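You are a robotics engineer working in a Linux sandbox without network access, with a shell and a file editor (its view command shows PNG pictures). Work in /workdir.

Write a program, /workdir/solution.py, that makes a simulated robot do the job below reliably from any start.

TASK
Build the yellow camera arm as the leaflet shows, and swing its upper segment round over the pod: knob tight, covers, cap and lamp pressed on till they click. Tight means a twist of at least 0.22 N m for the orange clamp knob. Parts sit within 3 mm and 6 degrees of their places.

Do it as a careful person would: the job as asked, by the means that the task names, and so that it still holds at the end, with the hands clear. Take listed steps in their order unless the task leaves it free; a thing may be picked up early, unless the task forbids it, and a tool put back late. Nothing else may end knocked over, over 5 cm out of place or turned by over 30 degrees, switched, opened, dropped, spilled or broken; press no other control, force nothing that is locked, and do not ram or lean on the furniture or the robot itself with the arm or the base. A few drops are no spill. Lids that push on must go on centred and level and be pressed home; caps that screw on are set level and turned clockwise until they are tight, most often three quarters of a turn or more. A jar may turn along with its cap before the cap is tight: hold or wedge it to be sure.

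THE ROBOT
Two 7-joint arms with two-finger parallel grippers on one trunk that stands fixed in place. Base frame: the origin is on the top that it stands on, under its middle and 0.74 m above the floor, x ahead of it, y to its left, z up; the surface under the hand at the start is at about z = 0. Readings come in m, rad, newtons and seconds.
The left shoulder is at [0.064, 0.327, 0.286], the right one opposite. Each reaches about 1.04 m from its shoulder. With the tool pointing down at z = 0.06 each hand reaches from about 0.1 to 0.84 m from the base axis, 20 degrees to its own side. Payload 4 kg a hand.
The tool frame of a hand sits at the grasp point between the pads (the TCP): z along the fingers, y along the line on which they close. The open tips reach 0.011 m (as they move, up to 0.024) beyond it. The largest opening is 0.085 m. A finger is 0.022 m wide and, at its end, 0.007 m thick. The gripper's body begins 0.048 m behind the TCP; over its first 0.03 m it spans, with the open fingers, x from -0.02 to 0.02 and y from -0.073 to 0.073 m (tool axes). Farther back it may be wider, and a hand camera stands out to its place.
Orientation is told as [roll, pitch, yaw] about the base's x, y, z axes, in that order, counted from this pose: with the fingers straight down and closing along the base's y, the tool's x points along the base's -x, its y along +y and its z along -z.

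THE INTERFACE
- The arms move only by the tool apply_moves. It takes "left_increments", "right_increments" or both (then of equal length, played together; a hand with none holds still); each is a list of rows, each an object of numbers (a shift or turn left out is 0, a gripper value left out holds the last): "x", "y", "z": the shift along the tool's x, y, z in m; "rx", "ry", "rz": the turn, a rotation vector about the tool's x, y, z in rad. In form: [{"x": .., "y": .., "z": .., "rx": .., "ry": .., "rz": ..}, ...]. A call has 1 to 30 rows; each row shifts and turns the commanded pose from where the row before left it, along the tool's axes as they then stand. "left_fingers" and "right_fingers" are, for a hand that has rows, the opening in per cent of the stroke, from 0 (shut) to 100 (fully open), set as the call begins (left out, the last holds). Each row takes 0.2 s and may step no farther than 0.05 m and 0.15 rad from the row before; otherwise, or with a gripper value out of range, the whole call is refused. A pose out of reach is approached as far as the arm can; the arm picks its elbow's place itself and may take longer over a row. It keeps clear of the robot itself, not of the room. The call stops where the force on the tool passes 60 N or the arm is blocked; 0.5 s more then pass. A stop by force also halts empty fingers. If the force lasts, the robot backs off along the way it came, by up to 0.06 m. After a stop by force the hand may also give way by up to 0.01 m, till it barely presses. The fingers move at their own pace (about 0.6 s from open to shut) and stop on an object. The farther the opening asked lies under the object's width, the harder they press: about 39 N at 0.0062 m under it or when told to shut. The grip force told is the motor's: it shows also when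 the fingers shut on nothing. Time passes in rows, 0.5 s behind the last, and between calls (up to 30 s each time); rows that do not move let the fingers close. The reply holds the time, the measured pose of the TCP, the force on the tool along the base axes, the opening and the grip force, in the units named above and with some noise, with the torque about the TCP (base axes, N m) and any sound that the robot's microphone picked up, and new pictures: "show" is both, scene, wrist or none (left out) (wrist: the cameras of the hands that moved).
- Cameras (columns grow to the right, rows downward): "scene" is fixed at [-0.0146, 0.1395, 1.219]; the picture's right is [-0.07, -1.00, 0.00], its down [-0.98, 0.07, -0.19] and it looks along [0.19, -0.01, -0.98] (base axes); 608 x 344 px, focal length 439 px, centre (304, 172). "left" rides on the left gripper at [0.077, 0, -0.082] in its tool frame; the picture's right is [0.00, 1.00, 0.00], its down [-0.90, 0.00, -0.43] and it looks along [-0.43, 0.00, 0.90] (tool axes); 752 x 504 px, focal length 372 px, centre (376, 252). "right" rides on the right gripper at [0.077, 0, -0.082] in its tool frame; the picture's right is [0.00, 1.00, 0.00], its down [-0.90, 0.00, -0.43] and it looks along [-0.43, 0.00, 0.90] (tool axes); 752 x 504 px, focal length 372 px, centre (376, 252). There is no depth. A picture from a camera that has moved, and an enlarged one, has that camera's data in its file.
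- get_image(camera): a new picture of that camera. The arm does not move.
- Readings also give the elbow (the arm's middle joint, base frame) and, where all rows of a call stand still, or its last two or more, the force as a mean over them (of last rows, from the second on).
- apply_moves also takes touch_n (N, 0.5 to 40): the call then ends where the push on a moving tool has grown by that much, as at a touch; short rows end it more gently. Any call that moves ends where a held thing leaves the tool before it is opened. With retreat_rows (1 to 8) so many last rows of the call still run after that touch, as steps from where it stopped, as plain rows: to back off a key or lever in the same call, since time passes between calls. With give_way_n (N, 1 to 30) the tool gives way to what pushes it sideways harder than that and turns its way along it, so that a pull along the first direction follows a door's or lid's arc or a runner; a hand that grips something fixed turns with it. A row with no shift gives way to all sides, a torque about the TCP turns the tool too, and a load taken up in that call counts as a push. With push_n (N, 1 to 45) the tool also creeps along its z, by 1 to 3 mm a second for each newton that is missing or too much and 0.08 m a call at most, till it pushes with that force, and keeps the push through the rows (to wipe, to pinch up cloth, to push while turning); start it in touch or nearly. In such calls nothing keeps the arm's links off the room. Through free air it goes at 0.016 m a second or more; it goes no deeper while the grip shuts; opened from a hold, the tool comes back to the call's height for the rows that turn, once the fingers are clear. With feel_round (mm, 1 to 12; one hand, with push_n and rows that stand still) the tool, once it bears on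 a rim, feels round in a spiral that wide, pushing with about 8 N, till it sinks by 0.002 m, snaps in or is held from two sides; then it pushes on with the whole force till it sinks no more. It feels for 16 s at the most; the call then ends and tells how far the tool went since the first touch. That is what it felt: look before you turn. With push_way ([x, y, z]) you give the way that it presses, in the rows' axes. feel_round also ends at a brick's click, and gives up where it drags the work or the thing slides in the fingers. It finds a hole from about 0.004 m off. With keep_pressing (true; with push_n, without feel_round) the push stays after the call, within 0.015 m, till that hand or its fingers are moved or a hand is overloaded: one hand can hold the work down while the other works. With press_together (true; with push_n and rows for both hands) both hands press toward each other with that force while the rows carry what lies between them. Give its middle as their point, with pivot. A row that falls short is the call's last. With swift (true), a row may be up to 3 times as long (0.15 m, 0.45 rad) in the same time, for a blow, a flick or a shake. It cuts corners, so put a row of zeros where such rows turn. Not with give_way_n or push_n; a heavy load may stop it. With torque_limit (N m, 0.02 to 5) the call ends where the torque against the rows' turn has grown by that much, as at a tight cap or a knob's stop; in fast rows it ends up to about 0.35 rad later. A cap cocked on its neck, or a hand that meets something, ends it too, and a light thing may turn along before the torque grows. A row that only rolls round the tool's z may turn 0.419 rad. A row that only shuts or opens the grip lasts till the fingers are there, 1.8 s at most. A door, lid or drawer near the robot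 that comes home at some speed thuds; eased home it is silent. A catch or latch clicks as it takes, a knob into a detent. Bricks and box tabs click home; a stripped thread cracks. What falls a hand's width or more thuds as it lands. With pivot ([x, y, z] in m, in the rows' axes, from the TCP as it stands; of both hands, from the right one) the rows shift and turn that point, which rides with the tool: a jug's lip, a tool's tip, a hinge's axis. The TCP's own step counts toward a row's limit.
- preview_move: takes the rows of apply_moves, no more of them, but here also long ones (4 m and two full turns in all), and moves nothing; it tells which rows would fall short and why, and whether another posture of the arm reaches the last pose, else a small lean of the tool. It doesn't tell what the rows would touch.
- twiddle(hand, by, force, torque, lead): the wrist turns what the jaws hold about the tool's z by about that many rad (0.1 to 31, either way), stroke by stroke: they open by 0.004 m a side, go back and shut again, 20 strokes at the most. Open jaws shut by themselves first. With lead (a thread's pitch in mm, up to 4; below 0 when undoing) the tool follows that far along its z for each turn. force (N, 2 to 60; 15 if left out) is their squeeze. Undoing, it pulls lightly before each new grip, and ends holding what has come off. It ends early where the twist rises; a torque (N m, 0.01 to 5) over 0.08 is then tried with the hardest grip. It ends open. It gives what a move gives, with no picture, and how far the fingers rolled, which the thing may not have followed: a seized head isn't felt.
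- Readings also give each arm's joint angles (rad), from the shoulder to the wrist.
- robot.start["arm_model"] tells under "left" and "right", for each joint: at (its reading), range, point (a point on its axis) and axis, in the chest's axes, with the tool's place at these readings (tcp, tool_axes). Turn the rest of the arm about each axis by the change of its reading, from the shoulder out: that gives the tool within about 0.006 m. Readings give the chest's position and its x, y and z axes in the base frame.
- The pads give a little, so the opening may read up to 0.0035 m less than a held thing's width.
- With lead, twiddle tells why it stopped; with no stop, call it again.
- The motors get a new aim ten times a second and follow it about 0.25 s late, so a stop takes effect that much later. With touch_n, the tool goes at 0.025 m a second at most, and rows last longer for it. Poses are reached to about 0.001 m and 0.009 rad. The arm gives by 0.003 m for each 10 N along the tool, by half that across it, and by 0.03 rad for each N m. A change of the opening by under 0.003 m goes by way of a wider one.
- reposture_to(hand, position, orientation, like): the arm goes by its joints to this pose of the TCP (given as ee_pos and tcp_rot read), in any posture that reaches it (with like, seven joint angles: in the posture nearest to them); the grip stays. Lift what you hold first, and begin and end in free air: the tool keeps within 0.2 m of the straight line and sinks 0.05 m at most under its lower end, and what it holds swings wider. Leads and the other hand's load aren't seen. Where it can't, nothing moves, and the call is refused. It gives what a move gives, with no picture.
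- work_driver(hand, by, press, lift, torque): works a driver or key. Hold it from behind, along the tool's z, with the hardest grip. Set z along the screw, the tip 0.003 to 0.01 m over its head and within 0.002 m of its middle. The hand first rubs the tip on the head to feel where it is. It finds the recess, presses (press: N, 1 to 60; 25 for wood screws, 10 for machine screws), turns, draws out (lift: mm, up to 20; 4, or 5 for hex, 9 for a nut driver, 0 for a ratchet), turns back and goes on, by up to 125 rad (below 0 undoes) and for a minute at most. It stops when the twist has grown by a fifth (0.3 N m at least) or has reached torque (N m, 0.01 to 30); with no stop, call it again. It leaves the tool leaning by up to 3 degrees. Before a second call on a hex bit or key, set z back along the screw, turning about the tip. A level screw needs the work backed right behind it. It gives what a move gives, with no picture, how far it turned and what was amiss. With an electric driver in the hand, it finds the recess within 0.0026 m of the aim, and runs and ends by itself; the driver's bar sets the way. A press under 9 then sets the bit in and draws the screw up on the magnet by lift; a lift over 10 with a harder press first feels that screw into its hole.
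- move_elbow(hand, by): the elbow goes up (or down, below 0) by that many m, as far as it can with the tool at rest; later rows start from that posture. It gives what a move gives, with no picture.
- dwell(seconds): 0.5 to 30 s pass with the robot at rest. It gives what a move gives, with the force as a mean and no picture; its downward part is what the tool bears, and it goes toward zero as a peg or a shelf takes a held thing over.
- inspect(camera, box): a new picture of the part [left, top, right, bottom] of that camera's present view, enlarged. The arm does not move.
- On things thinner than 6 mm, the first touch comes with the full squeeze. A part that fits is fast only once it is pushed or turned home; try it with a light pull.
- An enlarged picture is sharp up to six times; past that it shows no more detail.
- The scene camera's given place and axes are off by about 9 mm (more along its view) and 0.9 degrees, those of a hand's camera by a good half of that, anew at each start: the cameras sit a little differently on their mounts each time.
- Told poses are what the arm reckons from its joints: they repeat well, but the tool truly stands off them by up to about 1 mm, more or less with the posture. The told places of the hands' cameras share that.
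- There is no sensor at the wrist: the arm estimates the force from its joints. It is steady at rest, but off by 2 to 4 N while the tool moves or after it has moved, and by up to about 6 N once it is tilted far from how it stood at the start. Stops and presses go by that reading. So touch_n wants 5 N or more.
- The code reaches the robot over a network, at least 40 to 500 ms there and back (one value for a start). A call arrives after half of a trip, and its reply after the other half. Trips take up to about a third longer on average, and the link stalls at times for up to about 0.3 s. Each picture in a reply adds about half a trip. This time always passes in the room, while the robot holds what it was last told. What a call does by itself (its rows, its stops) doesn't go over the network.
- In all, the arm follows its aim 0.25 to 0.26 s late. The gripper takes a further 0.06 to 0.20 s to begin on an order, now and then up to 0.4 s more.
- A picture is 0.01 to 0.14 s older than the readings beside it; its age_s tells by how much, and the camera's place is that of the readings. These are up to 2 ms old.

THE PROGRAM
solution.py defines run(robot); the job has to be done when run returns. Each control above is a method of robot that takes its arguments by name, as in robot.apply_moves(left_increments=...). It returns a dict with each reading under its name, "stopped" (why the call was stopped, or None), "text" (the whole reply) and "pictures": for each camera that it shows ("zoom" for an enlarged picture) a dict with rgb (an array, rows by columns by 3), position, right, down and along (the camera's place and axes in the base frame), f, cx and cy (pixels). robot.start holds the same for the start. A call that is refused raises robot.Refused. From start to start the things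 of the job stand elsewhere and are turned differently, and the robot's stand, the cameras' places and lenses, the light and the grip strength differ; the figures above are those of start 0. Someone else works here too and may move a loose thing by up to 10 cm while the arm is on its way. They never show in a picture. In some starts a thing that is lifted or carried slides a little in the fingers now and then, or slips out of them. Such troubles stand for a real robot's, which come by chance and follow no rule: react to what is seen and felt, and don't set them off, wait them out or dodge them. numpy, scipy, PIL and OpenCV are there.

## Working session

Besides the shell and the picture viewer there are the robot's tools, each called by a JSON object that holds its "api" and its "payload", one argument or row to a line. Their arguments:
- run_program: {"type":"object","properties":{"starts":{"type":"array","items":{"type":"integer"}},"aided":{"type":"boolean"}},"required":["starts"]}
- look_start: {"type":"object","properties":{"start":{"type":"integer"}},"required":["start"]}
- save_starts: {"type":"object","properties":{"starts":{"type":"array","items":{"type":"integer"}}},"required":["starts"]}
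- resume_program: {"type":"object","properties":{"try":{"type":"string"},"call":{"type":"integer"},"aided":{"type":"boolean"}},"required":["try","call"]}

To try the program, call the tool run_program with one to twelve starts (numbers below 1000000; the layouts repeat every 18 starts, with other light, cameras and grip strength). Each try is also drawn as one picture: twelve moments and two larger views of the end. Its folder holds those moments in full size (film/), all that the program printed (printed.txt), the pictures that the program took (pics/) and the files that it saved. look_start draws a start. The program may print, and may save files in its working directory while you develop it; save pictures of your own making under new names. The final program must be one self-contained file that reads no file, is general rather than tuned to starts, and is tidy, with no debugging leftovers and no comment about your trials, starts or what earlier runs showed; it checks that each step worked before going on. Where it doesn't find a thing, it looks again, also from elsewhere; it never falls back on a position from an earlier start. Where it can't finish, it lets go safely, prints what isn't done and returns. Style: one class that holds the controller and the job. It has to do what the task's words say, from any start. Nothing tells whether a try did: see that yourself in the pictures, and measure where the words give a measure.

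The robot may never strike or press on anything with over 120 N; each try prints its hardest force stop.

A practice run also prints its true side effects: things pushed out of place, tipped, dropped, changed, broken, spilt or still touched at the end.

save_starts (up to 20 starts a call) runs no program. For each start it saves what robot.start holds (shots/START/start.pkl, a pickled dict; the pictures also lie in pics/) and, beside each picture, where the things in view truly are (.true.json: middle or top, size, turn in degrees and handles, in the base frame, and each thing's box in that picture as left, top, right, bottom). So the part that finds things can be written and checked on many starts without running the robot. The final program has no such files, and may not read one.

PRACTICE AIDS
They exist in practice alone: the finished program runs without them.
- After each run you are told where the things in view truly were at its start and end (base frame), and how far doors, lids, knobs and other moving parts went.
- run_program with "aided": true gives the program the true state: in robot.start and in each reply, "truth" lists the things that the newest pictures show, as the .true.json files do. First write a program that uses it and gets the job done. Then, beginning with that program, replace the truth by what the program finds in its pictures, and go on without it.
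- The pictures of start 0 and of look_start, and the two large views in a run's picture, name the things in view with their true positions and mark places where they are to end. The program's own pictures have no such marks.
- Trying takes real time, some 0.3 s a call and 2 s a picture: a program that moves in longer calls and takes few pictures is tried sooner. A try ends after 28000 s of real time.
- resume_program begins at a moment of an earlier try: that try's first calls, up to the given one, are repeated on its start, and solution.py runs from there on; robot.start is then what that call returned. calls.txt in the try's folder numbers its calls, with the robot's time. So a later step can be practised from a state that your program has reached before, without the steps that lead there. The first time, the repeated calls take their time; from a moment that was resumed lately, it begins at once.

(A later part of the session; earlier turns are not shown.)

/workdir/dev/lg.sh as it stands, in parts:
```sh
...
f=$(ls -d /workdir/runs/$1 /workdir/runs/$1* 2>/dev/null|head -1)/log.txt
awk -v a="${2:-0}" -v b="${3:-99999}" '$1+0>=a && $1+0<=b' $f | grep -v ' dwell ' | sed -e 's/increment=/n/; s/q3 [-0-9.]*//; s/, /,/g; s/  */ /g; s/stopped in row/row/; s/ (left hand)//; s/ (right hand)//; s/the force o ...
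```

```bash
cd /workdir; awk '/DROP cap/{p=1} /===== short/{p=0} p' runs/024_start27/log.txt | grep -v "dwell\| repos " | sed -e 's/increment=/n/; s/, /,/g; s/  */ /g' | cut -c1-170
```

```text
 674.5 PRINT DROP cap above
 675.7 LOSE cap
 676.7 #276 apply l n1 fingers=54.12 p [458.8,-108.9,186.7] w45.5 g0 F [-1.0,0.1,0.7] 
 676.7 #276 apply l n1 fingers=77.65 p [458.8,-108.9,186.7] w45.5 g0 F [-1.0,0.1,0.7] 
 676.7 PRINT Trouble: the cap slipped out of the fingers.
 676.7 ===== cap #276
 678.3 #277 apply l n4 p [459.6,-109.7,320.6] w45.5 g0 F [-0.1,1.6,-0.6] 
 679.5 #278 apply l n1 fingers=100.0 p [459.5,-109.7,320.6] w85.1 g0 F [0.0,1.6,-0.2] 
 680.6 VIEW 36 left zoom 1.0
 680.6 SEEN long95 hold92 came89 shor86 lamp82 cap80 slee73
 685.4 #281 apply l n3 p [439.6,-92.0,296.2] w85.1 g0 F [-0.3,0.9,-0.5] 
 686.5 VIEW 37 left zoom 3.4
 686.5 fit cap [0.3,0.4,2.4,0.0,0.0,0.0] sup 0.82 n 116 err [0.6,0.2,0.1] tilt 0
 687.9 #284 apply l n2 p [459.0,-107.5,230.3] w85.1 g0 F [-1.1,1.1,-0.2] 
 689.3 #285 apply l n1 fingers=7.06 p [458.9,-107.4,230.7] w6.7 g0 F [-1.4,0.8,0.1] 
 690.7 #286 apply l n4 p [458.6,-107.9,199.9] w6.7 g0 F [-0.9,0.2,0.9] 
 693.1 #287 apply l n7 touch_n=10.0 p [458.7,-108.1,188.6] w6.7 g0 F [-1.7,2.6,2.2] STOP heard: snap | stopped in row 7 (left hand): the force on the tool changed by as m
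 695.3 #288 apply l n8 push_n=20.0 p [459.0,-108.3,187.6] w6.7 g0 F [-5.6,7.0,20.0] 
 697.5 #289 apply l n8 push_n=35.0 p [458.6,-108.7,187.0] w6.7 g0 F [-8.9,10.9,34.9] 
 698.7 #290 apply l n3 p [458.4,-106.8,207.5] w6.7 g0 F [-0.3,2.2,-0.2] 
 699.9 #291 apply l n1 fingers=54.12 p [458.9,-107.1,207.8] w45.5 g0 F [-0.2,2.7,0.7] 
 701.0 VIEW 38 left zoom 3.0
 701.0 fit cap [0.2,-0.7,2.4,0.0,0.0,0.0] sup 0.85 n 142 err [-0.1,0.2,-1.3] tilt 0
```

```bash
cd /workdir/dev; wc -l src/*; cat src/10_head* src/20_shapes*
```

```text
  107 src/10_head.py
  101 src/20_shapes.py
  317 src/30_motion.py
  234 src/40_edges.py
  279 src/50_finding.py
  365 src/60_handling.py
  112 src/70_job.py
 1515 total
"""Builds the yellow camera arm of the leaflet with two arms and their hand cameras.

Poses are 4 x 4 matrices; shapes are written in mm and kept in m. The rig is the base plate with its
post: its frame stands on the bench under the post, x away from the label and y towards the lug.
"""
import functools
from types import SimpleNamespace as Record

import cv2
import numpy as np
from scipy.fft import fft2, ifft2, next_fast_len
from scipy.sparse.csgraph import dijkstra
from scipy.spatial.transform import Rotation

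MM = 0.001
DEG = np.pi / 180
GRAIN = 0.2 * MM
inv = np.linalg.inv
norm = np.linalg.norm


def shift(x=0.0, y=0.0, z=0.0):
    offset = np.stack(np.broadcast_arrays(x, y, z), -1)
    pose = np.tile(np.eye(4), offset.shape[:-1] + (1, 1))
    pose[..., :3, 3] = offset
    return pose


def turn(axis, angle):
    i, j = {'x': (1, 2), 'y': (2, 0), 'z': (0, 1)}[axis]
    pose = np.tile(np.eye(4), np.shape(angle) + (1, 1))
    pose[..., i, i] = pose[..., j, j] = np.cos(angle)
    pose[..., j, i] = np.sin(angle)
    pose[..., i, j] = -np.sin(angle)
    return pose


def motion(step):
    """The pose for a shift and a rotation vector."""
    step = np.asarray(step, float)
    pose = shift(*np.moveaxis(step[..., :3], -1, 0))
    pose[..., :3, :3] = Rotation.from_rotvec(step[..., 3:]).as_matrix()
    return pose


def step_of(pose):
    """The shift and the rotation vector of a pose."""
    return np.concatenate([pose[..., :3, 3], Rotation.from_matrix(pose[..., :3, :3]).as_rotvec()], -1)


def carry(pose, points):
    return points @ np.swapaxes(pose[..., :3, :3], -1, -2) + pose[..., None, :3, 3]


def heading(vector):
    return np.arctan2(vector[..., 1], vector[..., 0])


def fingertip(width):
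    """How far the fingertips reach beyond the TCP at this opening."""
    return np.sqrt(0.0575 ** 2 - (width / 2 - 0.0055) ** 2) - 0.033


def solid(profile, at=(0, 0), core=(0, 0), taper=0.0, hollow=False):
    """A profile of (radius, height) pairs, anticlockwise, swept round a rectangle of half sides `core`.

    Along x the radius grows by `taper` for each unit of length. A hollow solid is cut out of those before it.
    """
    profile = np.reshape(profile, (-1, 2)) * MM
    (radius, high), low = profile.max(0), profile[:, 1].min()
    section = np.zeros((int((high - low) / GRAIN) + 2, int(radius / GRAIN) + 3), np.uint8)
    cv2.fillPoly(section, [np.round((profile - (0, low)) / GRAIN).astype(int)], 1)
    return Record(profile=profile, at=np.array([*at, 0]) * MM, core=np.array(core) * MM, taper=taper, hollow=hollow,
                  radius=radius, low=low, high=high, section=section > 0)


def block(radius, low, high, bore=0, **where):
    return solid((bore, low, radius, low, radius, high, bore, high), **where)


DOWN = turn('x', np.pi)
FULLY_OPEN = 0.085
LENS = shift(0.077, 0, -0.082) @ turn('y', -25.5 * DEG) @ turn('z', 90 * DEG)

# Balls (x, y, z, radius) round the gripper: those of a finger count from its tip's inner edge.
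FINGER_BALLS = MM * np.array([
    (7.5, 3.5, -3.5, 3.5), (2.5, 3.5, -3.5, 3.5), (4.5, 7, -12, 7), (4.5, 7, -21, 7), (4.5, 7, -31, 7),
    (5, 16, -42, 9), (13, 8, -45, 7), (7, 26, -51, 9), (7, 26, -64, 11)])
HAND_BALLS = MM * np.array([
    (0, 0, -69, 21), (0, 28, -72, 22), (0, -28, -72, 22), (0, 55, -76, 19), (0, -55, -76, 19),
    (0, 0, -112, 43), (0, 0, -150, 49), (84, 0, -100, 23), (55, 0, -115, 22), (60, 25, -155, 30),
    (60, -25, -155, 30), (-40, 0, -102, 26)])
# Boxes that hide things from the hand camera: two corners, counted from a fingertip's inner edge.
GRIPPER_BOXES = MM * np.array([((-12, -0.5, -39), (12, 8, 1)), ((-9, 0, -45), (9, 15, -4)),
                               ((-20, -4, -120), (20, 35, -37)), ((-20, -50, -120), (20, 60, -56))])
RAY_STEPS = MM * np.concatenate([[1, 2], np.arange(3.5, 40, 2.5), np.arange(42, 130, 6)])
# Balls along the arm: from joint, to joint, share of the way, radius with a margin.
LINK_BALLS = np.array([
    (1, 3, 0.45, 0.065), (1, 3, 0.62, 0.065), (1, 3, 0.8, 0.07), (3, 5, 0, 0.09), (3, 5, 0.25, 0.07),
    (3, 5, 0.5, 0.06), (3, 5, 0.75, 0.065), (5, 7, 0, 0.075), (5, 7, 0.18, 0.062), (5, 7, 0.35, 0.055)])
# How far each joint swings the hand, and the joint angles from which the way points of a trip are drawn.
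JOINT_WEIGHTS = np.array([1, 1.3, 1, 1, 0.5, 0.6, 0.25])
TRAVEL_RANGE = np.array([(-2.9, -0.9, -1, 0.6, -2.8, 0.4, -2.8), (2.9, 1.3, 1, 2.35, 2.8, 1.95, 2.8)])
# The robot's camera mast as rods: one end, other end, radius.
MAST = (((0, 0, 0), (0, 0, 0.045), 0.058), ((0, 0, 0), (0, 0, 0.12), 0.028),
        ((-0.125, 0, 0.1), (0.095, 0, 0.1), 0.027), ((0, 0, 0.1), (-0.19, 0, 0.78), 0.028),
        ((-0.19, 0, 0.75), (-0.15, 0, 1.05), 0.07))

FINGER = [block(4.7, 0.15, 1.65, at=(0, 18.75), core=(6.3, 14.05)),
          block(4.7, 1.65, 6.75, at=(0, 18.75), core=(6.3, 14.05)),
          block(0.3, 6.75, 13.5, at=(0, 21.4), core=(7, 15))]

# The two segments of the yellow arm both count from the foot of its elbow, with x along the segment.
LOWER = [block(25.6, 0, 27.8, at=(85, 0), core=(85, 0)), block(20.3, 0, 27.8, at=(197.5, 0), core=(27.5, 0), taper=-0.19),
         block(20.6, 27.8, 49.6, at=(170, 0)), block(22.5, 27.8, 37), block(12.2, -1, 51, at=(170, 0), hollow=True),
         block(4.3, -1, 29, at=(225, 0), hollow=True), block(0.3, 20.5, 28, at=(85, 0), core=(39.7, 9.1), hollow=True)]
UPPER = [block(21.9, 37, 58.2, at=(59, 0), core=(59, 0), taper=-0.019), block(7.35, 58.2, 64),
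         block(14.5, 36, 59, at=(118, 0), hollow=True), block(0.3, 51, 58.4, at=(60, 0), core=(27.9, 9.1), hollow=True)]
SHAPES = {
    'rig': [block(0.5, 0, 8, at=(-47.5, -95), core=(96, 178.2)), block(0.3, 8, 8.2, at=(-122, -60), core=(9.4, 64.5)),
            solid((20.5, 8, 28, 8, 28, 20, 22, 20, 20.5, 18.5), at=(-102.2, -229)),
            solid((0, 8, 43.8, 8, 43.8, 18, 30.2, 30.5, 0, 30.5)), solid((0, 30.5, 30.2, 30.5, 27.8, 80, 0, 80)),
            solid((0, 80, 12, 80, 12, 135.6, 10.1, 137.5, 0, 137.5)),
            solid((0, 137.5, 3.8, 137.5, 3.8, 161.8, 2.8, 162.8, 0, 162.8)),
            solid((4.3, 64.5, 15, 64.5, 15, 87.3, 5.8, 87.3, 4.3, 85.8), at=(0, 55)),
            block(0.5, 65, 80, at=(0, 36), core=(10.5, 10.5))],
    'holder': [block(0.5, 0, 4, core=(67.5, 33.5)), block(0.5, 4, 26, core=(61.5, 25.5)),
               block(11, 6, 27, at=(-34, 0), hollow=True), block(5, 6, 27, at=(41, 0), hollow=True)],
    'arm': LOWER + UPPER, 'lower': LOWER, 'upper': UPPER,
    'pod': [solid((0, 0, 18.4, 0, 21.2, 36.5, 23.2, 37, 23.2, 43.2, 25.4, 43.2, 25.4, 44.6, 0, 44.6)),
            block(22.7, 44.6, 44.8)],
    'ring': [solid((12.6, 0, 25.85, 0, 25.85, 7.7, 13.5, 7.7, 12.6, 6.8))],
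    'washer': [solid((4.4, 0, 19.85, 0, 19.85, 7.7, 5.3, 7.7, 4.4, 6.8))],
    'pin': [solid((0, 0, 2.5, 0, 3.8, 2.5, 3.8, 42, 7.5, 42, 7.5, 46.5, 9, 48.5, 9, 61, 8.6, 62.5, 7.5, 63.6, 6, 64, 0, 64))],
    'knob': [block(12.1, 0, 10), block(19.85, 10, 19.8),
             solid((0, 19.8, 19.4, 19.8, 19.4, 22.3, 18.85, 24.5, 17.3, 26.2, 15.2, 26.8, 0, 26.8))],
    'cap': [solid((0, 7, 9.3, 7, 9.3, 0, 18, 0, 18, 11, 17.6, 12.7, 16.4, 13.9, 14.8, 14.4, 0, 14.4))],
    'short': [block(0.5, 0, 5.2, core=(26.9, 7.8)), block(1.5, 5.2, 12.3, core=(29, 11.3))],
    'long': [block(0.5, 0, 5.2, core=(38.9, 7.8)), block(1.5, 5.2, 12.3, core=(41, 11.3))],
    'sleeve': [solid((10.3, 0, 13.9, 0, 13.9, 22, 20.05, 22, 20.05, 29.6, 11.8, 29.6, 10.3, 28.1))],
    'camera': [block(10, 0, 46), solid((0, 46, 17.5, 46, 19.05, 47.5, 19.05, 79.7, 17.1, 81.7, 0, 81.7)),
               solid((0, 81.7, 6.05, 81.7, 6.05, 86.7, 5.05, 87.7, 0, 87.7))],
    'lamp': [block(12, 0, 7.5), solid((0, 7.5, 12, 7.5, 12, 20, 11.3, 23, 9.3, 25.1, 6.6, 25.9, 0, 25.9))],
}
# For each colour the ranges of hue, saturation and value, and the least share of a thing that has it.
COLOURS = {name: Record(ranges=np.reshape(figures[:6], (3, 2)).T, share=figures[6]) for names, figures in (
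    ('mat', (195, 225, 0.095, 0.27, 0.2, 1, 1)), ('rig holder washer sleeve', (-60, 300, 0, 0.09, 0.55, 2, 0.7)),
    ('cap', (-60, 300, 0, 0.09, 0.5, 0.92, 0.85)), ('short long', (-60, 300, 0, 0.09, 0.15, 0.68, 0.7)),
    ('ring', (30, 43, 0.25, 1, 0.3, 2, 0.5)), ('arm', (43, 58, 0.22, 1, 0.3, 2, 0.5)),
    ('pin', (-15, 10, 0.2, 1, 0.3, 2, 0.28)), ('knob', (11, 29, 0.25, 1, 0.3, 2, 0.5)),
    ('lamp', (125, 165, 0.18, 1, 0.3, 2, 0.45)), ('pod', (220, 240, 0.25, 1, 0.3, 2, 0.25)),
    ('camera', (205, 222, 0.255, 0.6, 0.2, 0.8, 0.3))) for name in names.split()}
WHITE_BALANCE = np.array([0.99, 1, 1.03], 'f4')
# The angles from upright at which things rest on the bench, and those at which they may after a fall.
LEANS = {'pin': (84,), 'camera': (0, 90)}
TUMBLES = {'pod': (81, 180), 'knob': (52, 87, 180), 'cap': (91, 180), 'short': (180,), 'long': (180,),
           'sleeve': (74, 180), 'lamp': (93, 180)}
# A flat part that is let go on its edge at this angle tips over the right way up.
TIPPING = {'cap': (70,), 'short': (70,), 'long': (70,)}
# Spots round the rig to look at, and a grid over the bench beside and behind the leaflet's front.
SURVEY = np.array([(0, 0.27, 0), (-0.25, 0.25, 0), (-0.22, -0.1, 0), (-0.25, -0.45, 0), (0, -0.5, 0)])
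CELL = 0.004
REAR = np.stack(np.meshgrid(np.arange(-0.1, 0.3, CELL), np.arange(-0.9, 0.7, CELL), 0, indexing='ij'), -1)[:, :, 0]
DECKS = ('rig', 'lower', 'upper')


def part(base, place, entry, width, tips, along=0, pinch=None, repeats=24, proud=0, drop=0, shut_to=0):
    """Where a part goes on its base and how it is held, from figures in mm.

    `entry` is the height above its place at which it starts to engage. The pads close across `width` with
    their tips at the height `tips`, or round the height `pinch` when the part lies on its side. `repeats`
    tells in how many turns about its axis it fits. It stands `proud` of its place till it is pressed or screwed
    home, or is let go `drop` above it. The fingers are told the opening `shut_to`, which spares a frail part.
    """
    return Record(base=base, place=shift(*np.array(place) * MM), entry=entry * MM, width=width * MM, tips=tips * MM,
                  along=along * MM, pinch=(pinch or tips + 4) * MM, proud=proud * MM, drop=drop * MM,
                  shut_to=shut_to * MM, turns=turn('z', np.arange(repeats) * 2 * np.pi / repeats))


PARTS = {
    'pod': part('rig', (-102.2, -229, 8), entry=12, width=50, tips=25, pinch=38, shut_to=46.5),
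    'ring': part('rig', (0, 0, 80), entry=83, width=50, tips=1.3, drop=16),
    'arm': part('rig', (0, -170, 88), entry=75, width=50.8, tips=6, along=110, repeats=1),
    'pin': part('lower', (225, 0, -14), entry=42, width=18, tips=45, pinch=58),
    'washer': part('rig', (0, 0, 138), entry=25, width=37, tips=1.3),
    'knob': part('rig', (0, 0, 146), entry=17, width=39, tips=9, pinch=16, proud=8),
    'cap': part('upper', (0, 0, 58.2), entry=6, width=36, tips=2, pinch=7, proud=1.5),
    'short': part('upper', (60, 0, 53), entry=5, width=26, tips=6.6, repeats=2, proud=1.5),
    'long': part('lower', (85, 0, 22.7), entry=5, width=26, tips=6.6, repeats=2, proud=1.5),
    'sleeve': part('upper', (118, 0, 36.2), entry=22, width=39, tips=23.3, pinch=26),
    'camera': part('sleeve', (0, 0, -16.2), entry=46, width=38, tips=55, pinch=64),
    'lamp': part('camera', (0, 0, 81.7), entry=6, width=24, tips=5, pinch=14, proud=1.5),
}
PARTS['arm'].place = PARTS['arm'].place @ turn('z', 90 * DEG)
# The leaflet's order; the swing is checked once more before the knob clamps the yellow arm.
STEPS = tuple('pod ring arm pin swing washer swing knob cap short long sleeve camera lamp'.split())
CLICKING = ('cap', 'short', 'long', 'lamp')
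# Where fingertips press on a part: along it, its height there, and their opening.
PRESS_SPOTS = {name: MM * np.array(spot) for name, spot in dict(
    arm=(172, 49.6, 22), cap=(0, 14.4, 6), short=(0, 12.3, 3), long=(0, 12.3, 3), lamp=(0, 25.9, 3)).items()}
BORE = 170 * MM
SWING = 120 * DEG
PITCH = 1.25 * MM
# Tilts of the hand, and how many of them serve to move a part and to put it in, where that is fewer than usual.
TILTS = np.array([0, 15, -15, 30, -30, 45, -40, 58]) * DEG
TILT_COUNTS = {'arm': (3, 3), 'knob': (8, 1)}
# In a tight spot the hand may come turned and rolled against a part, which the pads then bring into line.
SKEWS = sorted(((yaw * DEG, roll * DEG) for yaw in (0, 20, -20, 40, -40) for roll in (0, 13, -13)), key=norm)
```

```bash
cd /workdir/dev; cat src/30_motion* src/40_edges*
```

```text
class CameraArmBuilder:
    """The controller of both arms, their eyes, and the job."""

    def __init__(self, robot):
        self.robot = robot
        self.troubles = (RuntimeError, ValueError, LookupError, cv2.error, robot.Refused)
        self.arms = [self.describe_arm(side) for side in ('left', 'right')]
        self.to_do = list(STEPS)
        self.poses = {}
        self.loose = {*PARTS, 'holder'}
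        self.sightings = []
        self.last_seen = {}
        self.failures = []
        self.heard = ''
        self.bare = REAR[..., 0] < 0.055
        self.clutter = np.zeros(self.bare.shape)
        self.random = np.random.default_rng(0)
        self.note(robot.start)

    # ---- Talking to the robot

    def note(self, reply):
        for arm in self.arms:
            arm.q = np.array(reply[arm.side + '_joint angles'])
            arm.width, arm.grip = reply[arm.side + '_width'], reply[arm.side + '_gripper_force']
            arm.pose = shift(*reply[arm.side + '_ee_pos'])
            arm.pose[:3, :3] = Rotation.from_euler('xyz', reply[arm.side + '_tcp_rot']).as_matrix() * (-1, 1, -1)
        return reply

    def call(self, control, **arguments):
        """Runs a control, and gives up the step where a part has left the fingers."""
        reply = self.note(getattr(self.robot, control)(**arguments))
        self.heard += str(reply.get('heard', ''))
        for arm in self.arms:
            if arm.held and (arm.grip < 1 or arm.width < PARTS[arm.held].width - 0.007):
                name, arm.held = arm.held, None
                self.poses[name] = arm.pose @ arm.hold
                self.lose(name)
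                self.set_fingers(arm, PARTS[name].width + 0.01)
                raise RuntimeError(f'the {name} slipped out of the fingers')
        return reply

    def play(self, arm, steps, opening=None, **options):
        """Plays rows of six numbers; ends early where the robot stops a call."""
        rows = [dict(zip(('x', 'y', 'z', 'rx', 'ry', 'rz'), map(float, step))) for step in steps]
        if opening is not None:
            options[arm.side + '_fingers'] = float(np.clip(100 * opening / FULLY_OPEN, 0, 100))
        for first in range(0, len(rows), 30):
            reply = self.call('apply_moves', **{arm.side + '_increments': rows[first:first + 30]}, **options)
            if reply['stopped']:
                break
        return reply

    def glide(self, arm, *targets, pace=0.04, **options):
        """Moves the tool along straight lines through these poses, by at most `pace` a row."""
        poses = [arm.pose]
        for target in targets:
            step = step_of(inv(poses[-1]) @ target)
            count = int(max(norm(step[:3]) / pace, norm(step[3:]) / 0.14)) + 1
            poses += list(poses[-1] @ motion(np.arange(1, count + 1)[:, None] / count * step))
        poses = np.array(poses)
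        return self.play(arm, step_of(inv(poses[:-1]) @ poses[1:]), **options)

    # ---- Kinematics

    def describe_arm(self, side):
        """Turns the robot's arm model back to zero joint angles, where the arm stands straight up."""
        model = self.robot.start['arm_model'][side]
        points, axes = np.array(model['point'] + [model['tcp']]), np.array(model['axis'])
        tool = np.eye(4)
        tool[:3, :3] = np.transpose(model['tool_axes'])
        for i in reversed(range(7)):
            back = Rotation.from_rotvec(-model['at'][i] * axes[i] / norm(axes[i])).as_matrix()
            points[i:] = (points[i:] - points[i]) @ back.T + points[i]
            axes[i:] = axes[i:] @ back.T
            tool[:3, :3] = back @ tool[:3, :3]
        points += self.robot.start['chest position']
        return Record(side=side, base=points[0], links=shift(*np.diff(points, axis=0).T), tool=np.round(tool),
                      sign=np.sign(axes[:, 1] + axes[:, 2]), limits=np.array(model['range']),
                      shoulder=np.array([*points[0, :2], points[1, 2]]), lengths=np.diff(points[1::2, 2]),
                      lens=LENS, lens_support=0, first_view=None, held=None, hold=None, tries=0, parked=False)

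    @staticmethod
    def forward(arm, q):
        """The tool's pose, the joints' places with the TCP, and the joints' axes."""
        frame = shift(*arm.base)
        places, axes = [], []
        for i in range(7):
            frame = frame @ turn('zy'[i % 2], q[..., i] * arm.sign[i])
            places.append(frame[..., :3, 3])
            axes.append(frame[..., :3, 2 - i % 2] * arm.sign[i])
            frame = frame @ arm.links[i]
        return frame @ arm.tool, np.stack(places + [frame[..., :3, 3]], -2), np.stack(axes, -2)

    def approach(self, arm, q, target, rounds, free=1.0):
        """Least joint motion towards a pose, which is also how the robot follows rows."""
        for _ in range(rounds):
            pose, places, axes = self.forward(arm, q)
            jacobian = np.concatenate([np.cross(axes, places[..., 7:, :] - places[..., :7, :]), axes], -1) * free
            twist = np.cross(pose[..., :3, :3], target[..., :3, :3], axis=-2).sum(-1) / 2
            error = np.concatenate([target[..., :3, 3] - pose[..., :3, 3], twist], -1)
            normal = np.swapaxes(jacobian, -1, -2) @ jacobian + 1e-5 * np.eye(6)
            q = q + (jacobian @ np.linalg.solve(normal, error[..., None]))[..., 0]
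        return q

    def inverse(self, arm, targets):
        """Joint angles with the elbow up for many tool poses, and how far they stay from the limits."""
        upper, fore, hand = arm.lengths
        wrist = targets[:, :3, 3] - hand * targets[:, :3, 2] - arm.shoulder
        span = norm(wrist, axis=1)
        elbow = np.arccos(np.clip((span ** 2 - upper ** 2 - fore ** 2) / (2 * upper * fore), -1, 0.999))
        lean = np.arccos(wrist[:, 2] / span) - np.arctan2(fore * np.sin(elbow), upper + fore * np.cos(elbow))
        rest = inv(turn('z', heading(wrist)) @ turn('y', lean + elbow)) @ targets @ inv(arm.tool)
        side = np.where(rest[:, 0, 2] < 0, -1, 1)
        q = np.stack([heading(wrist), lean, 0 * lean, elbow, np.arctan2(side * rest[:, 1, 2], side * rest[:, 0, 2]),
                      side * np.arccos(np.clip(rest[:, 2, 2], -1, 1)),
                      np.arctan2(side * rest[:, 2, 1], -side * rest[:, 2, 0])], -1) * arm.sign
        q = self.approach(arm, q, targets, 3, free=(np.arange(7) != 2)[:, None])
        missed = norm(self.forward(arm, q)[0] - targets, axis=(1, 2)) > 0.003
        return q, np.where(missed, -1, self.slack(arm, q))

    @staticmethod
    def slack(arm, q):
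        """The least angle to a joint limit, a stretched elbow or a straight wrist."""
        limits = np.minimum(q - arm.limits[:, 0], arm.limits[:, 1] - q).min(-1)
        return np.minimum(limits, np.minimum(q[..., 3] - 0.3, abs(q[..., 5]) - 0.25))

    # ---- Keeping clear of things

    @staticmethod
    def rod(one, other, radius):
        along = np.subtract(other, one)
        pose = shift(*np.add(one, other) / 2) @ turn('z', heading(along)) @ turn('y', np.arccos(along[2] / norm(along)))
        return pose, (0, 0, radius, norm(along) / 2)

    def obstacles(self, arm, skip, with_other):
        """Everything in the way as prisms: a pose, and half sides of the core, radius and half height."""
        prisms = [self.rod(*piece) for piece in MAST]
        prisms += [self.rod(each.shoulder * (1, 1, 0), each.shoulder + (0, 0, 0.055), 0.058) for each in self.arms]
        prisms.append(self.rod(arm.shoulder - (0, 0, 0.055), arm.shoulder + (0, 0, 0.06), 0.085))
        if with_other:
            other = self.other(arm)
            pose, places, axes = self.forward(other, other.q)
            prisms += [self.rod(other.shoulder - 0.08 * axes[1], other.shoulder + 0.08 * axes[1], 0.058)]
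            prisms += [self.rod(places[1] + 0.15 * (places[3] - places[1]), places[3], 0.065), self.rod(places[3], places[5], 0.07)]
            prisms += [self.rod(places[i] - (0, 0, 0.08), places[i] + (0, 0, 0.08), 0.085) for i in (3, 5)]
            prisms.append((pose @ shift(0.025, 0, -0.14), (0.02, 0.01, 0.07, 0.17)))
        for name, pose in self.poses.items():
            if name not in skip and name != arm.held:
                prisms += [(pose @ shift(*s.at[:2], (s.low + s.high) / 2),
                            (*s.core, s.radius + abs(s.taper) * s.core[0], (s.high - s.low) / 2))
                           for s in SHAPES[name] if not s.hollow]
        return inv([pose for pose, _ in prisms]).astype('f4'), np.array([size for _, size in prisms], 'f4')

    @staticmethod
    def hand_balls(width):
        finger = FINGER_BALLS + (0, width / 2, fingertip(width), 0)
        return np.vstack([finger * (x, y, 1, 1) for x in (1, -1) for y in (1, -1)] + [HAND_BALLS])

    @staticmethod
    def load_balls(name, hold):
        """Balls round a held part, in the tool's frame."""
        balls = []
        for s in SHAPES[name]:
            along = np.linspace(-s.core[0], s.core[0], 1 + int(s.core[0] / 0.015))
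            radius = max(s.radius + s.core[1], min((s.high - s.low) / 2, 0.012))
            heights = np.unique(np.clip([s.low + radius / 2, s.high - radius / 2], s.low, s.high))
            balls += [(*carry(hold, s.at + (x, 0, z))[0], radius) for x in along for z in heights if not s.hollow]
        return np.array(balls)

    def thing_distance(self, arm, points, skip, with_other):
        """Distance to the robot itself and to the things that are known."""
        frames, sizes = self.obstacles(arm, skip, with_other)
        x, y, z = (abs(points.astype('f4') @ frames[:, i, :3].T + frames[:, i, 3]) for i in range(3))
        radial = np.sqrt(np.maximum(x - sizes[:, 0], 0) ** 2 + np.maximum(y - sizes[:, 1], 0) ** 2) - sizes[:, 2]
        return np.sqrt((np.maximum(radial, 0) ** 2 + np.maximum(z - sizes[:, 3], 0) ** 2).min(-1))

    def room_distance(self, points):
        """Distance to the bench, the wall behind it, and the leaflet and other things that stand about."""
        distance = points[..., 2]
        if 'rig' not in self.poses:
            return distance - 0.27
        local = carry(inv(self.poses['rig']), points)
        cells = np.clip((local - REAR[0, 0])[..., :2] / CELL + 0.5, 0, np.array(self.bare.shape) - 1).astype(int)
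        slope = np.maximum((distance - 1.4 * (local[..., 0] - 0.055)) / 1.72, distance - 0.275)
        behind = np.maximum(slope, self.clutter[cells[..., 0], cells[..., 1]])
        return np.minimum(np.minimum(distance, behind), 0.285 - local[..., 0])

    def clearance(self, arm, q, width, load=None, skip=(), with_other=True):
        """The least distance of arm, hand and load from everything else, for many postures."""
        pose, places, _ = self.forward(arm, q)
        balls = self.hand_balls(width) if load is None else np.vstack([self.hand_balls(width), load])
        one, other, share = LINK_BALLS[:, 0].astype(int), LINK_BALLS[:, 1].astype(int), LINK_BALLS[:, 2:3]
        centres = np.concatenate([carry(pose, balls[:, :3]), places[:, one] * (1 - share) + places[:, other] * share], 1)
        things = self.thing_distance(arm, centres, skip, with_other)
        radii = np.concatenate([balls[:, 3], LINK_BALLS[:, 3]])
        shoulder, upper = places[:, 1:2], places[:, 3:4] - places[:, 1:2]
        offsets = centres[:, :len(balls)] - shoulder
        along = np.clip(np.sum(offsets * upper, -1, keepdims=True) / arm.lengths[0] ** 2, 0, 1)
        things[:, :len(balls)] = np.minimum(things[:, :len(balls)], norm(offsets - along * upper, axis=-1) - 0.055)
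        return (np.minimum(things, self.room_distance(centres)) - radii).min(-1)

    # ---- Travelling

    def free_part(self, arm, path, ends, margin):
        """A row of postures as far as it keeps its margin and height; near the tight ends of a trip it only has to gain room."""
        postures = np.vstack([ends, path])
        clear = self.clearance(arm, postures, arm.width, self.load_balls(arm.held, arm.hold) if arm.held else None)
        tool = self.forward(arm, postures)[0][:, :3, 3]
        needed = (clear[:2] - 0.003 + 6 * margin * norm(tool[2:, None] - tool[:2], axis=2)).min(1)
        height = (tool[:2, 2] - 0.04 + 0.7 * norm((tool[2:, None] - tool[:2])[..., :2], axis=2)).min(1)
        return path[np.cumprod((clear[2:] >= np.minimum(margin, needed)) & (tool[2:, 2] > np.minimum(0.15, height))) > 0]

    def line(self, arm, one, other):
        """Postures on the straight line between two, a row apart."""
        poses = self.forward(arm, np.linspace(one, other, 9))[0]
        steps = step_of(inv(poses[:-1]) @ poses[1:])
        count = 8 * max(norm(steps[:, :3], axis=1).max() / 0.042, norm(steps[:, 3:], axis=1).max() / 0.135)
        return np.linspace(one, other, int(count) + 2)

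    @staticmethod
    def tucked(azimuth, roll, lean=-0.1):
        """A posture with the hand drawn in and up, pointing down."""
        return np.array([azimuth, lean, 0, 1.7, 0, np.pi - 1.7 - lean, roll])

    def route(self, arm, goal):
        """A free chain of straight joint moves: trees grow from both ends, at first upwards, till they meet."""
        ends = np.array([arm.q, goal])
        lifted, slack = self.inverse(arm, (shift(z=[[0.06], [0.12], [0.2]]) @ self.forward(arm, ends)[0]).reshape(-1, 4, 4))
        targets = [goal, arm.q, *np.where(slack[:, None] > 0, lifted, np.tile(ends, (3, 1))), *(self.tucked(q[0], q[6]) for q in ends)]
        trees = [[[q]] for q in ends]

        def grow(tree, target):
            chain = tree[np.argmin(norm((np.array([each[-1] for each in tree]) - target) * JOINT_WEIGHTS, axis=1))]
            path = self.line(arm, chain[-1], target)
            free = self.free_part(arm, path, ends, margin)
            if len(free) == len(path) or len(free) > 3:
                tree.append([*chain, target if len(free) == len(path) else free[len(free) * 2 // 3]])
            return len(free) == len(path)

        for count in range(1200):
            margin, own, opposite = np.clip(0.024 - count * 0.00003, 0.006, 0.02), trees[count % 2], trees[1 - count % 2]
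            if count >= len(targets):
                middle = own[self.random.integers(len(own))][-1] if count % 4 < 2 else self.tucked(self.random.uniform(*np.sort(ends[:, 0])), 0)
                targets.append(np.clip(middle + self.random.normal(0, 1, 7) * (0.3, 0.35, 0, 0.35, 0.3, 0.35, 1), *TRAVEL_RANGE))
            grow(own, targets[count])
            if grow(opposite, own[-1][-1]):
                break
        else:
            raise RuntimeError(f'no free way for the {arm.side} arm')
        chain, short = [*trees[0][-1], *trees[1][-1][-2::-1]], [arm.q]
        while len(chain) > 1:
            paths = ((i, self.line(arm, chain[0], chain[i])) for i in range(len(chain) - 1, 1, -1))
            chain = chain[next((i for i, path in paths if len(self.free_part(arm, path, ends, margin)) == len(path)), 1):]
            short.append(chain[0])
        return short[1:]

    def reposture(self, arm, goal, splits=3):
        """Moves joint by joint, in halves where the way is long or the robot refuses it whole."""
< truncated lines 262-312 >
...al):
        """Takes an arm to a posture, once the other one is out of the way."""
        if not self.other(arm).parked:
            self.park(self.other(arm))
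        arm.parked = False
        self.go(arm, goal)

    # ---- Pictures

    @staticmethod
    def view_of(arm, picture):
        image = cv2.GaussianBlur(np.sqrt(picture['rgb'].astype('f4') / 255), (0, 0), 0.7)
        return Record(pose=arm.pose @ arm.lens, f=picture['f'], centre=np.array([picture['cx'], picture['cy']]) - 0.5,
                      rgb=picture['rgb'], image=image, fresh=np.ones(image.shape[:2], 'f4'), tool=arm.pose,
                      gripper=GRIPPER_BOXES + (0, arm.width / 2, fingertip(arm.width)))

    def look(self, arm, points=None):
        """A picture from the resting hand: whole, or enlarged to the part that holds these points."""
        self.call('dwell', seconds=0.5)
        if points is None:
            return self.view_of(arm, self.robot.get_image(camera=arm.side)['pictures'][arm.side])
        whole = Record(pose=arm.pose @ arm.lens, f=arm.first_view.f, centre=arm.first_view.centre)
        size = np.array(arm.first_view.rgb.shape[1::-1])
        pixels = np.clip(self.pixels(whole, points), 0, size)
        half = size * min(0.5, np.max((np.ptp(pixels, axis=0) / 2 + 25) / size))
        middle = np.clip((pixels.min(0) + pixels.max(0)) / 2, half, size - half)
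        box = np.round([*(middle - half), *(middle + half)]).astype(int).tolist()
        return self.view_of(arm, self.robot.inspect(camera=arm.side, box=box)['pictures']['zoom'])

    @staticmethod
    def painted(view, name):
        """Which pixels have the colour of a thing."""
        tints = cv2.cvtColor(view.image * WHITE_BALANCE, cv2.COLOR_RGB2HSV)
        tints[..., 0] -= 360 * (tints[..., 0] > 300)
        return cv2.inRange(tints, *COLOURS[name].ranges).astype('f4') / 255

    @staticmethod
    def pixels(view, points):
        local = (points - view.pose[:3, 3]) @ view.pose[:3, :3]
        return view.centre + view.f * local[..., :2] / np.maximum(local[..., 2:], 0.01)

    @staticmethod
    def on_level(view, pixels, height):
        """Where the rays through these pixels meet a level plane."""
        rays = (pixels - view.centre) / view.f @ view.pose[:3, :2].T + view.pose[:3, 2]
        return view.pose[:3, 3] + rays * (height - view.pose[2, 3]) / np.minimum(rays[..., 2:], -0.01)

    def in_sight(self, view, points, border=3):
        """Whether points are in the picture and not behind the gripper."""
        pixels = self.pixels(view, points)
        framed = np.all((pixels > border) & (pixels < np.array(view.rgb.shape[1::-1]) - border), -1)
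        eye = carry(inv(view.tool), view.pose[:3, 3])[0] * (1, 0, 1)
        rays = carry(inv(view.tool), points) - eye
        rays[..., 1] = abs(rays[..., 1]) + 1e-9
        for corners in view.gripper:
            one, other = (corners[0] - eye) / rays, (corners[1] - eye) / rays
            enters, leaves = np.minimum(one, other).max(-1), np.maximum(one, other).min(-1)
            framed &= (enters > leaves) | (enters > 0.99) | (leaves < 0)
        return framed

    # ---- Fitting shapes to the edges in pictures

    @staticmethod
    def inside(shape, points):
        filled = np.zeros(points.shape[:-1], bool)
        for s in shape:
            near = np.nonzero((points[..., 2] > s.low) & (points[..., 2] < s.high))
            local = points[near] - s.at
            nearest = np.clip(local[:, :2] + abs(local[:, 1:2]) * (s.taper, 0), -s.core, s.core)
            radial = np.maximum(norm(local[:, :2] - nearest, axis=1) - s.taper * nearest[:, 0], 0)
            hit = s.section[((local[:, 2] - s.low) / GRAIN + 0.5).astype(int),
                            np.minimum(radial / GRAIN + (0 if s.hollow else 1.5), s.section.shape[1] - 1).astype(int)]
            filled[near] = filled[near] & ~hit if s.hollow else filled[near] | hit
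        return filled

    @staticmethod
    def contours(s, eye, spacing):
        """Points and directions along the sharp edges and the outline of one solid, seen from `eye`."""
        def shares(length):
            count = int(round(length / spacing))
            return (np.arange(count) + 0.5) / max(count, 1)

        sides = np.diff(s.profile, axis=0, append=s.profile[:1])
        normals = sides[:, ::-1] * (1, -1) / norm(sides, axis=1, keepdims=True)
        corners = np.array([(1, 1), (-1, 1), (-1, -1), (1, -1)]) * s.core
        bounds = np.arange(5) * np.pi / 2 + np.array([0, 1, 0, -1, 0]) * np.arcsin(s.taper)
        eye = eye - s.at
        found = []
        for (radius, height), side, normal, before in zip(s.profile, sides, normals, np.roll(normals, 1, 0)):
            if radius == 0:
                continue
            angles, centres = [], []
            for corner, following, first, last in zip(corners, np.roll(corners, -1, 0), bounds, bounds[1:]):
                arc, straight = shares(radius * np.pi / 2), shares(norm(following - corner))
                angles += [first + arc * (last - first), last + 0 * straight]
                centres += [corner + 0 * arc[:, None], corner + straight[:, None] * (following - corner)]
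                away, here = eye[:2] - corner, radius + s.taper * corner[0]
                if abs(normal[0]) < 0.2:
                    continue
                cosine = (here - normal[1] * (eye[2] - height) / normal[0]) / (norm(away) + 1e-9)
                for angle in heading(away) + np.array([1, -1]) * np.arccos(cosine) if abs(cosine) < 1 else ():
                    if first <= angle % (2 * np.pi) < last:
                        out, along = np.array([np.cos(angle), np.sin(angle)]), shares(norm(side))[:, None]
                        way = np.array([*side[0] * out, side[1]])
                        found.append(np.hstack([(*(corner + here * out), height) + along * way,
                                                0 * along + way / norm(way)]))
            angles, centres = np.concatenate(angles), np.concatenate(centres)
            out = np.stack([np.cos(angles), np.sin(angles)], 1)
            rim = centres + (radius + s.taper * centres[:, :1]) * out
            sight = np.stack([np.sum((eye[:2] - rim) * out, 1), eye[2] - height + 0 * angles], 1)
            edge = ((sight @ normal) * (sight @ before) < 0) | (normal @ before < 0.8)
            found.append(np.column_stack([rim, height + 0 * angles, -out[:, 1], out[:, 0], 0 * angles])[edge])
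        return np.vstack(found) + (*s.at, 0, 0, 0)

    def edges_from(self, eye, bodies, spacing, hiders=(), wanted=None):
        """Points and directions, in the base frame, along those edges of the bodies that show from `eye`."""
        edges = []
        for shape, pose in bodies:
            local = np.vstack([self.contours(s, carry(inv(pose), eye)[0], spacing) for s in shape])
            edges.append(np.hstack([carry(pose, local[:, :3]), local[:, 3:] @ pose[:3, :3].T]))
        edges = np.vstack(edges)
        edges = edges[wanted(edges[:, :3])] if wanted else edges
        edges = edges[::len(edges) // 1200 + 1]
        toward = (eye - edges[:, :3]) / norm(eye - edges[:, :3], axis=1, keepdims=True)
        rays = edges[:, None, :3] + RAY_STEPS[:, None] * toward[:, None]
        hidden = abs(np.sum(toward * edges[:, 3:], 1)) > 0.97
        for shape, pose in [*bodies, *hiders]:
            hidden |= self.inside(shape, carry(inv(pose), rays)).any(1)
        return edges[~hidden]

    def visible_edges(self, view, bodies, hiders, near):
        """The edges that a view shows within a distance of a point, which `near` pairs."""
        eye = view.pose[:3, 3]
        spacing = np.clip(5 * norm(eye - near[0]) / view.f, 0.001, 0.004)
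        return self.edges_from(eye, bodies, spacing, hiders,
                               lambda points: (norm(points - near[0], axis=1) < near[1]) & self.in_sight(view, points))

    @staticmethod
    def edge_field(image, blur):
        """A complex number for each pixel: up to 1 on a clear edge, with twice the angle of its normal."""
        across, down = (cv2.Sobel(image, cv2.CV_32F, *order, scale=1 / 8) for order in ((1, 0), (0, 1)))
        parts = np.sum(across ** 2 - down ** 2, 2), 2 * np.sum(across * down, 2)
        energy = np.sum(across ** 2 + down ** 2, 2) + 0.03 ** 2
        even, odd = (cv2.GaussianBlur(part / energy, (0, 0), blur) for part in parts)
        return even + np.complex64(1j) * odd

    def picture_edges(self, view, edges, frame):
        """Pixels and normals of edges, and how the pixels move with the six motions of a frame."""
        points = edges[:, :3]
        pixels = self.pixels(view, points)
        along = self.pixels(view, points + 1e-4 * edges[:, 3:]) - pixels
        normals = along[:, ::-1] * (1, -1) / norm(along, axis=1, keepdims=True)
        moved = self.pixels(view, carry(frame @ motion(1e-5 * np.eye(6)) @ inv(frame), points))
        return pixels, normals, np.moveaxis(moved - pixels, 0, -1) / 1e-5

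    @staticmethod
    def nearest_edges(view, pixels, normals, reach):
        """For each pixel the way along its normal to the likeliest edge, and that edge's strength up to 1."""
        offsets = np.arange(-int(4 * reach) - 3, int(4 * reach) + 4) / 2
        spots = pixels[:, None] + offsets[:, None] * normals[:, None]
        colours = sum(cv2.remap(view.image, (spots + side * normals[:, None, ::-1] * (1, -1)).astype('f4'), None,
                                cv2.INTER_LINEAR, borderMode=cv2.BORDER_REPLICATE) for side in (-1.3, 0, 1.3)) / 3
        slope = norm(colours[:, 2:] - colours[:, :-2], axis=2)
        left, peak, right, offsets = slope[:, :-2], slope[:, 1:-1], slope[:, 2:], offsets[2:-2]
        strength = peak ** 2 / (peak ** 2 + 0.025 ** 2) * ((peak >= left) & (peak > right))
        strength *= cv2.remap(view.fresh, spots[:, 2:-2].astype('f4'), None, cv2.INTER_NEAREST, borderValue=1)
        best = np.arange(len(pixels)), (strength * np.exp(-0.5 * (offsets / reach) ** 2)).argmax(1)
        between = (right - left)[best] / np.maximum((2 * peak - left - right)[best], 1e-9) / 4
        return offsets[best[1]] + np.clip(between, -0.25, 0.25), strength[best]

    def search_edges(self, view, edges, frame, spread):
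        """The motion of a frame, within twice its spread, that lays the most edge points on edges."""
        pixels, normals, moves = self.picture_edges(view, edges[::len(edges) // 250 + 1], frame)
        rates = np.sqrt(np.mean(np.sum(moves ** 2, 1), 0))
        ranges, best, expected = 2 * spread * rates, np.zeros(6), np.exp(-2j * heading(normals)).astype('c8')
        while True:
            stride = 1.5
            while np.prod(2 * (ranges // stride) + 1) > 4000:
                stride *= 1.1
            grid = [np.linspace(-r, r, 2 * int(r // stride) + 1) * (r >= stride) for r in ranges]
            steps = best + np.stack(np.meshgrid(*grid), -1).reshape(-1, 6) / rates
            spots = [pixels[:, i].astype('f4') + steps.astype('f4') @ moves[:, i].T.astype('f4') for i in (0, 1)]
            size = view.rgb.shape[1::-1]
            low = [int(np.clip(s.min() - 3, 0, n - 8)) for s, n in zip(spots, size)]
            high = [int(np.clip(s.max() + 4, a + 8, n)) for s, n, a in zip(spots, size, low)]
            field = self.edge_field(view.image[low[1]:high[1], low[0]:high[0]], stride / 2.5)
            u, v = (np.clip(s - a + 0.5, 0, b - a - 1).astype(int) for s, a, b in zip(spots, low, high))
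            scores = np.maximum((field[v, u] * expected).real, 0).mean(1)
            best = steps[np.argmax(scores * (1 - 0.012 * np.sum((steps / np.maximum(spread, 1e-9)) ** 2, 1)))]
            if stride < 2 or np.all(ranges <= 2.2 * stride):
                return best
            ranges = np.minimum(ranges, 2.2 * stride)

    def fit(self, sights, frame, spread, hiders=(), within=1.0, search=True):
        """Moves bodies together till their edges lie on those in the pictures.

        `sights` pairs views with their bodies, and `spread` is the doubt about each of the six motions of
        `frame`. Only edges `within` that distance of the frame count. The result has the move in the base
        frame, the share of edge points that found an edge, their number, and the doubt that is left.
        """
        spread, step = np.array(spread, float), np.zeros(6)
        result = Record(move=np.eye(4), step=step, support=0.0, count=0, doubt=spread)
        for stage in ['search'] * search + ['settle']:
            start = frame @ motion(step) @ inv(frame)
            near = (start @ frame)[:3, 3], within
            seen = [(view, self.visible_edges(view, [(shape, start @ pose) for shape, pose in bodies], hiders, near))
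                    for view, bodies in sights]
            seen = [(view, edges) for view, edges in seen if len(edges) > 8]
            if not seen:
                return result
            if stage == 'search':
                step = self.search_edges(*seen[0], frame, spread)
        for reach in np.geomspace(2, 0.7, 7):
            move = frame @ motion(step) @ inv(frame) @ inv(start)
            rows, gaps, strengths = [], [], []
            for view, edges in seen:
                moved = np.hstack([carry(move, edges[:, :3]), edges[:, 3:] @ move[:3, :3].T])
                pixels, normals, moves = self.picture_edges(view, moved, frame)
                gap, strength = self.nearest_edges(view, pixels, normals, reach)
                rows.append(np.einsum('ni,nij->nj', normals, moves) * spread)
                gaps.append(gap)
                strengths.append(strength)
            rows, gaps, strengths = np.vstack(rows), np.concatenate(gaps), np.concatenate(strengths)
            weights = 0.3 * strengths * np.exp(-0.5 * (gaps / reach) ** 2)
            doubt = inv(rows.T * weights @ rows + np.eye(6))
            step = step + spread * (doubt @ (rows.T @ (weights * gaps) - step / np.maximum(spread, 1e-9)))
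        return Record(move=frame @ motion(step) @ inv(frame), step=step, count=len(gaps),
                      support=np.mean(strengths * (abs(gaps) < 1.2)), doubt=spread * np.sqrt(np.diag(doubt)))

    def calibrate(self, arm, view):
        """Finds where a hand's camera truly sits from the look of its open fingers, and corrects the view."""
        own = Record(**{**vars(view), 'pose': LENS, 'tool': np.eye(4), 'gripper': ()})
        fingers = turn('z', [0, np.pi]) @ shift(0, arm.width / 2, fingertip(arm.width)) @ turn('x', -np.pi / 2)
        frame, move = shift(z=0.005) @ turn('y', -41 * DEG), np.eye(4)
        for spread in ((7, 7, 8, 0, 0, 0), (0.7, 0.7, 2, 0, 6, 8), (0.5, 0.5, 1, 6, 6, 6)):
            found = self.fit([(own, [(FINGER, move @ pose) for pose in fingers])], move @ frame, np.array(spread) * MM)
            move = found.move @ move
        if found.support > arm.lens_support:
            arm.lens, arm.lens_support = inv(move) @ LENS, found.support
        view.pose = view.tool @ arm.lens
```

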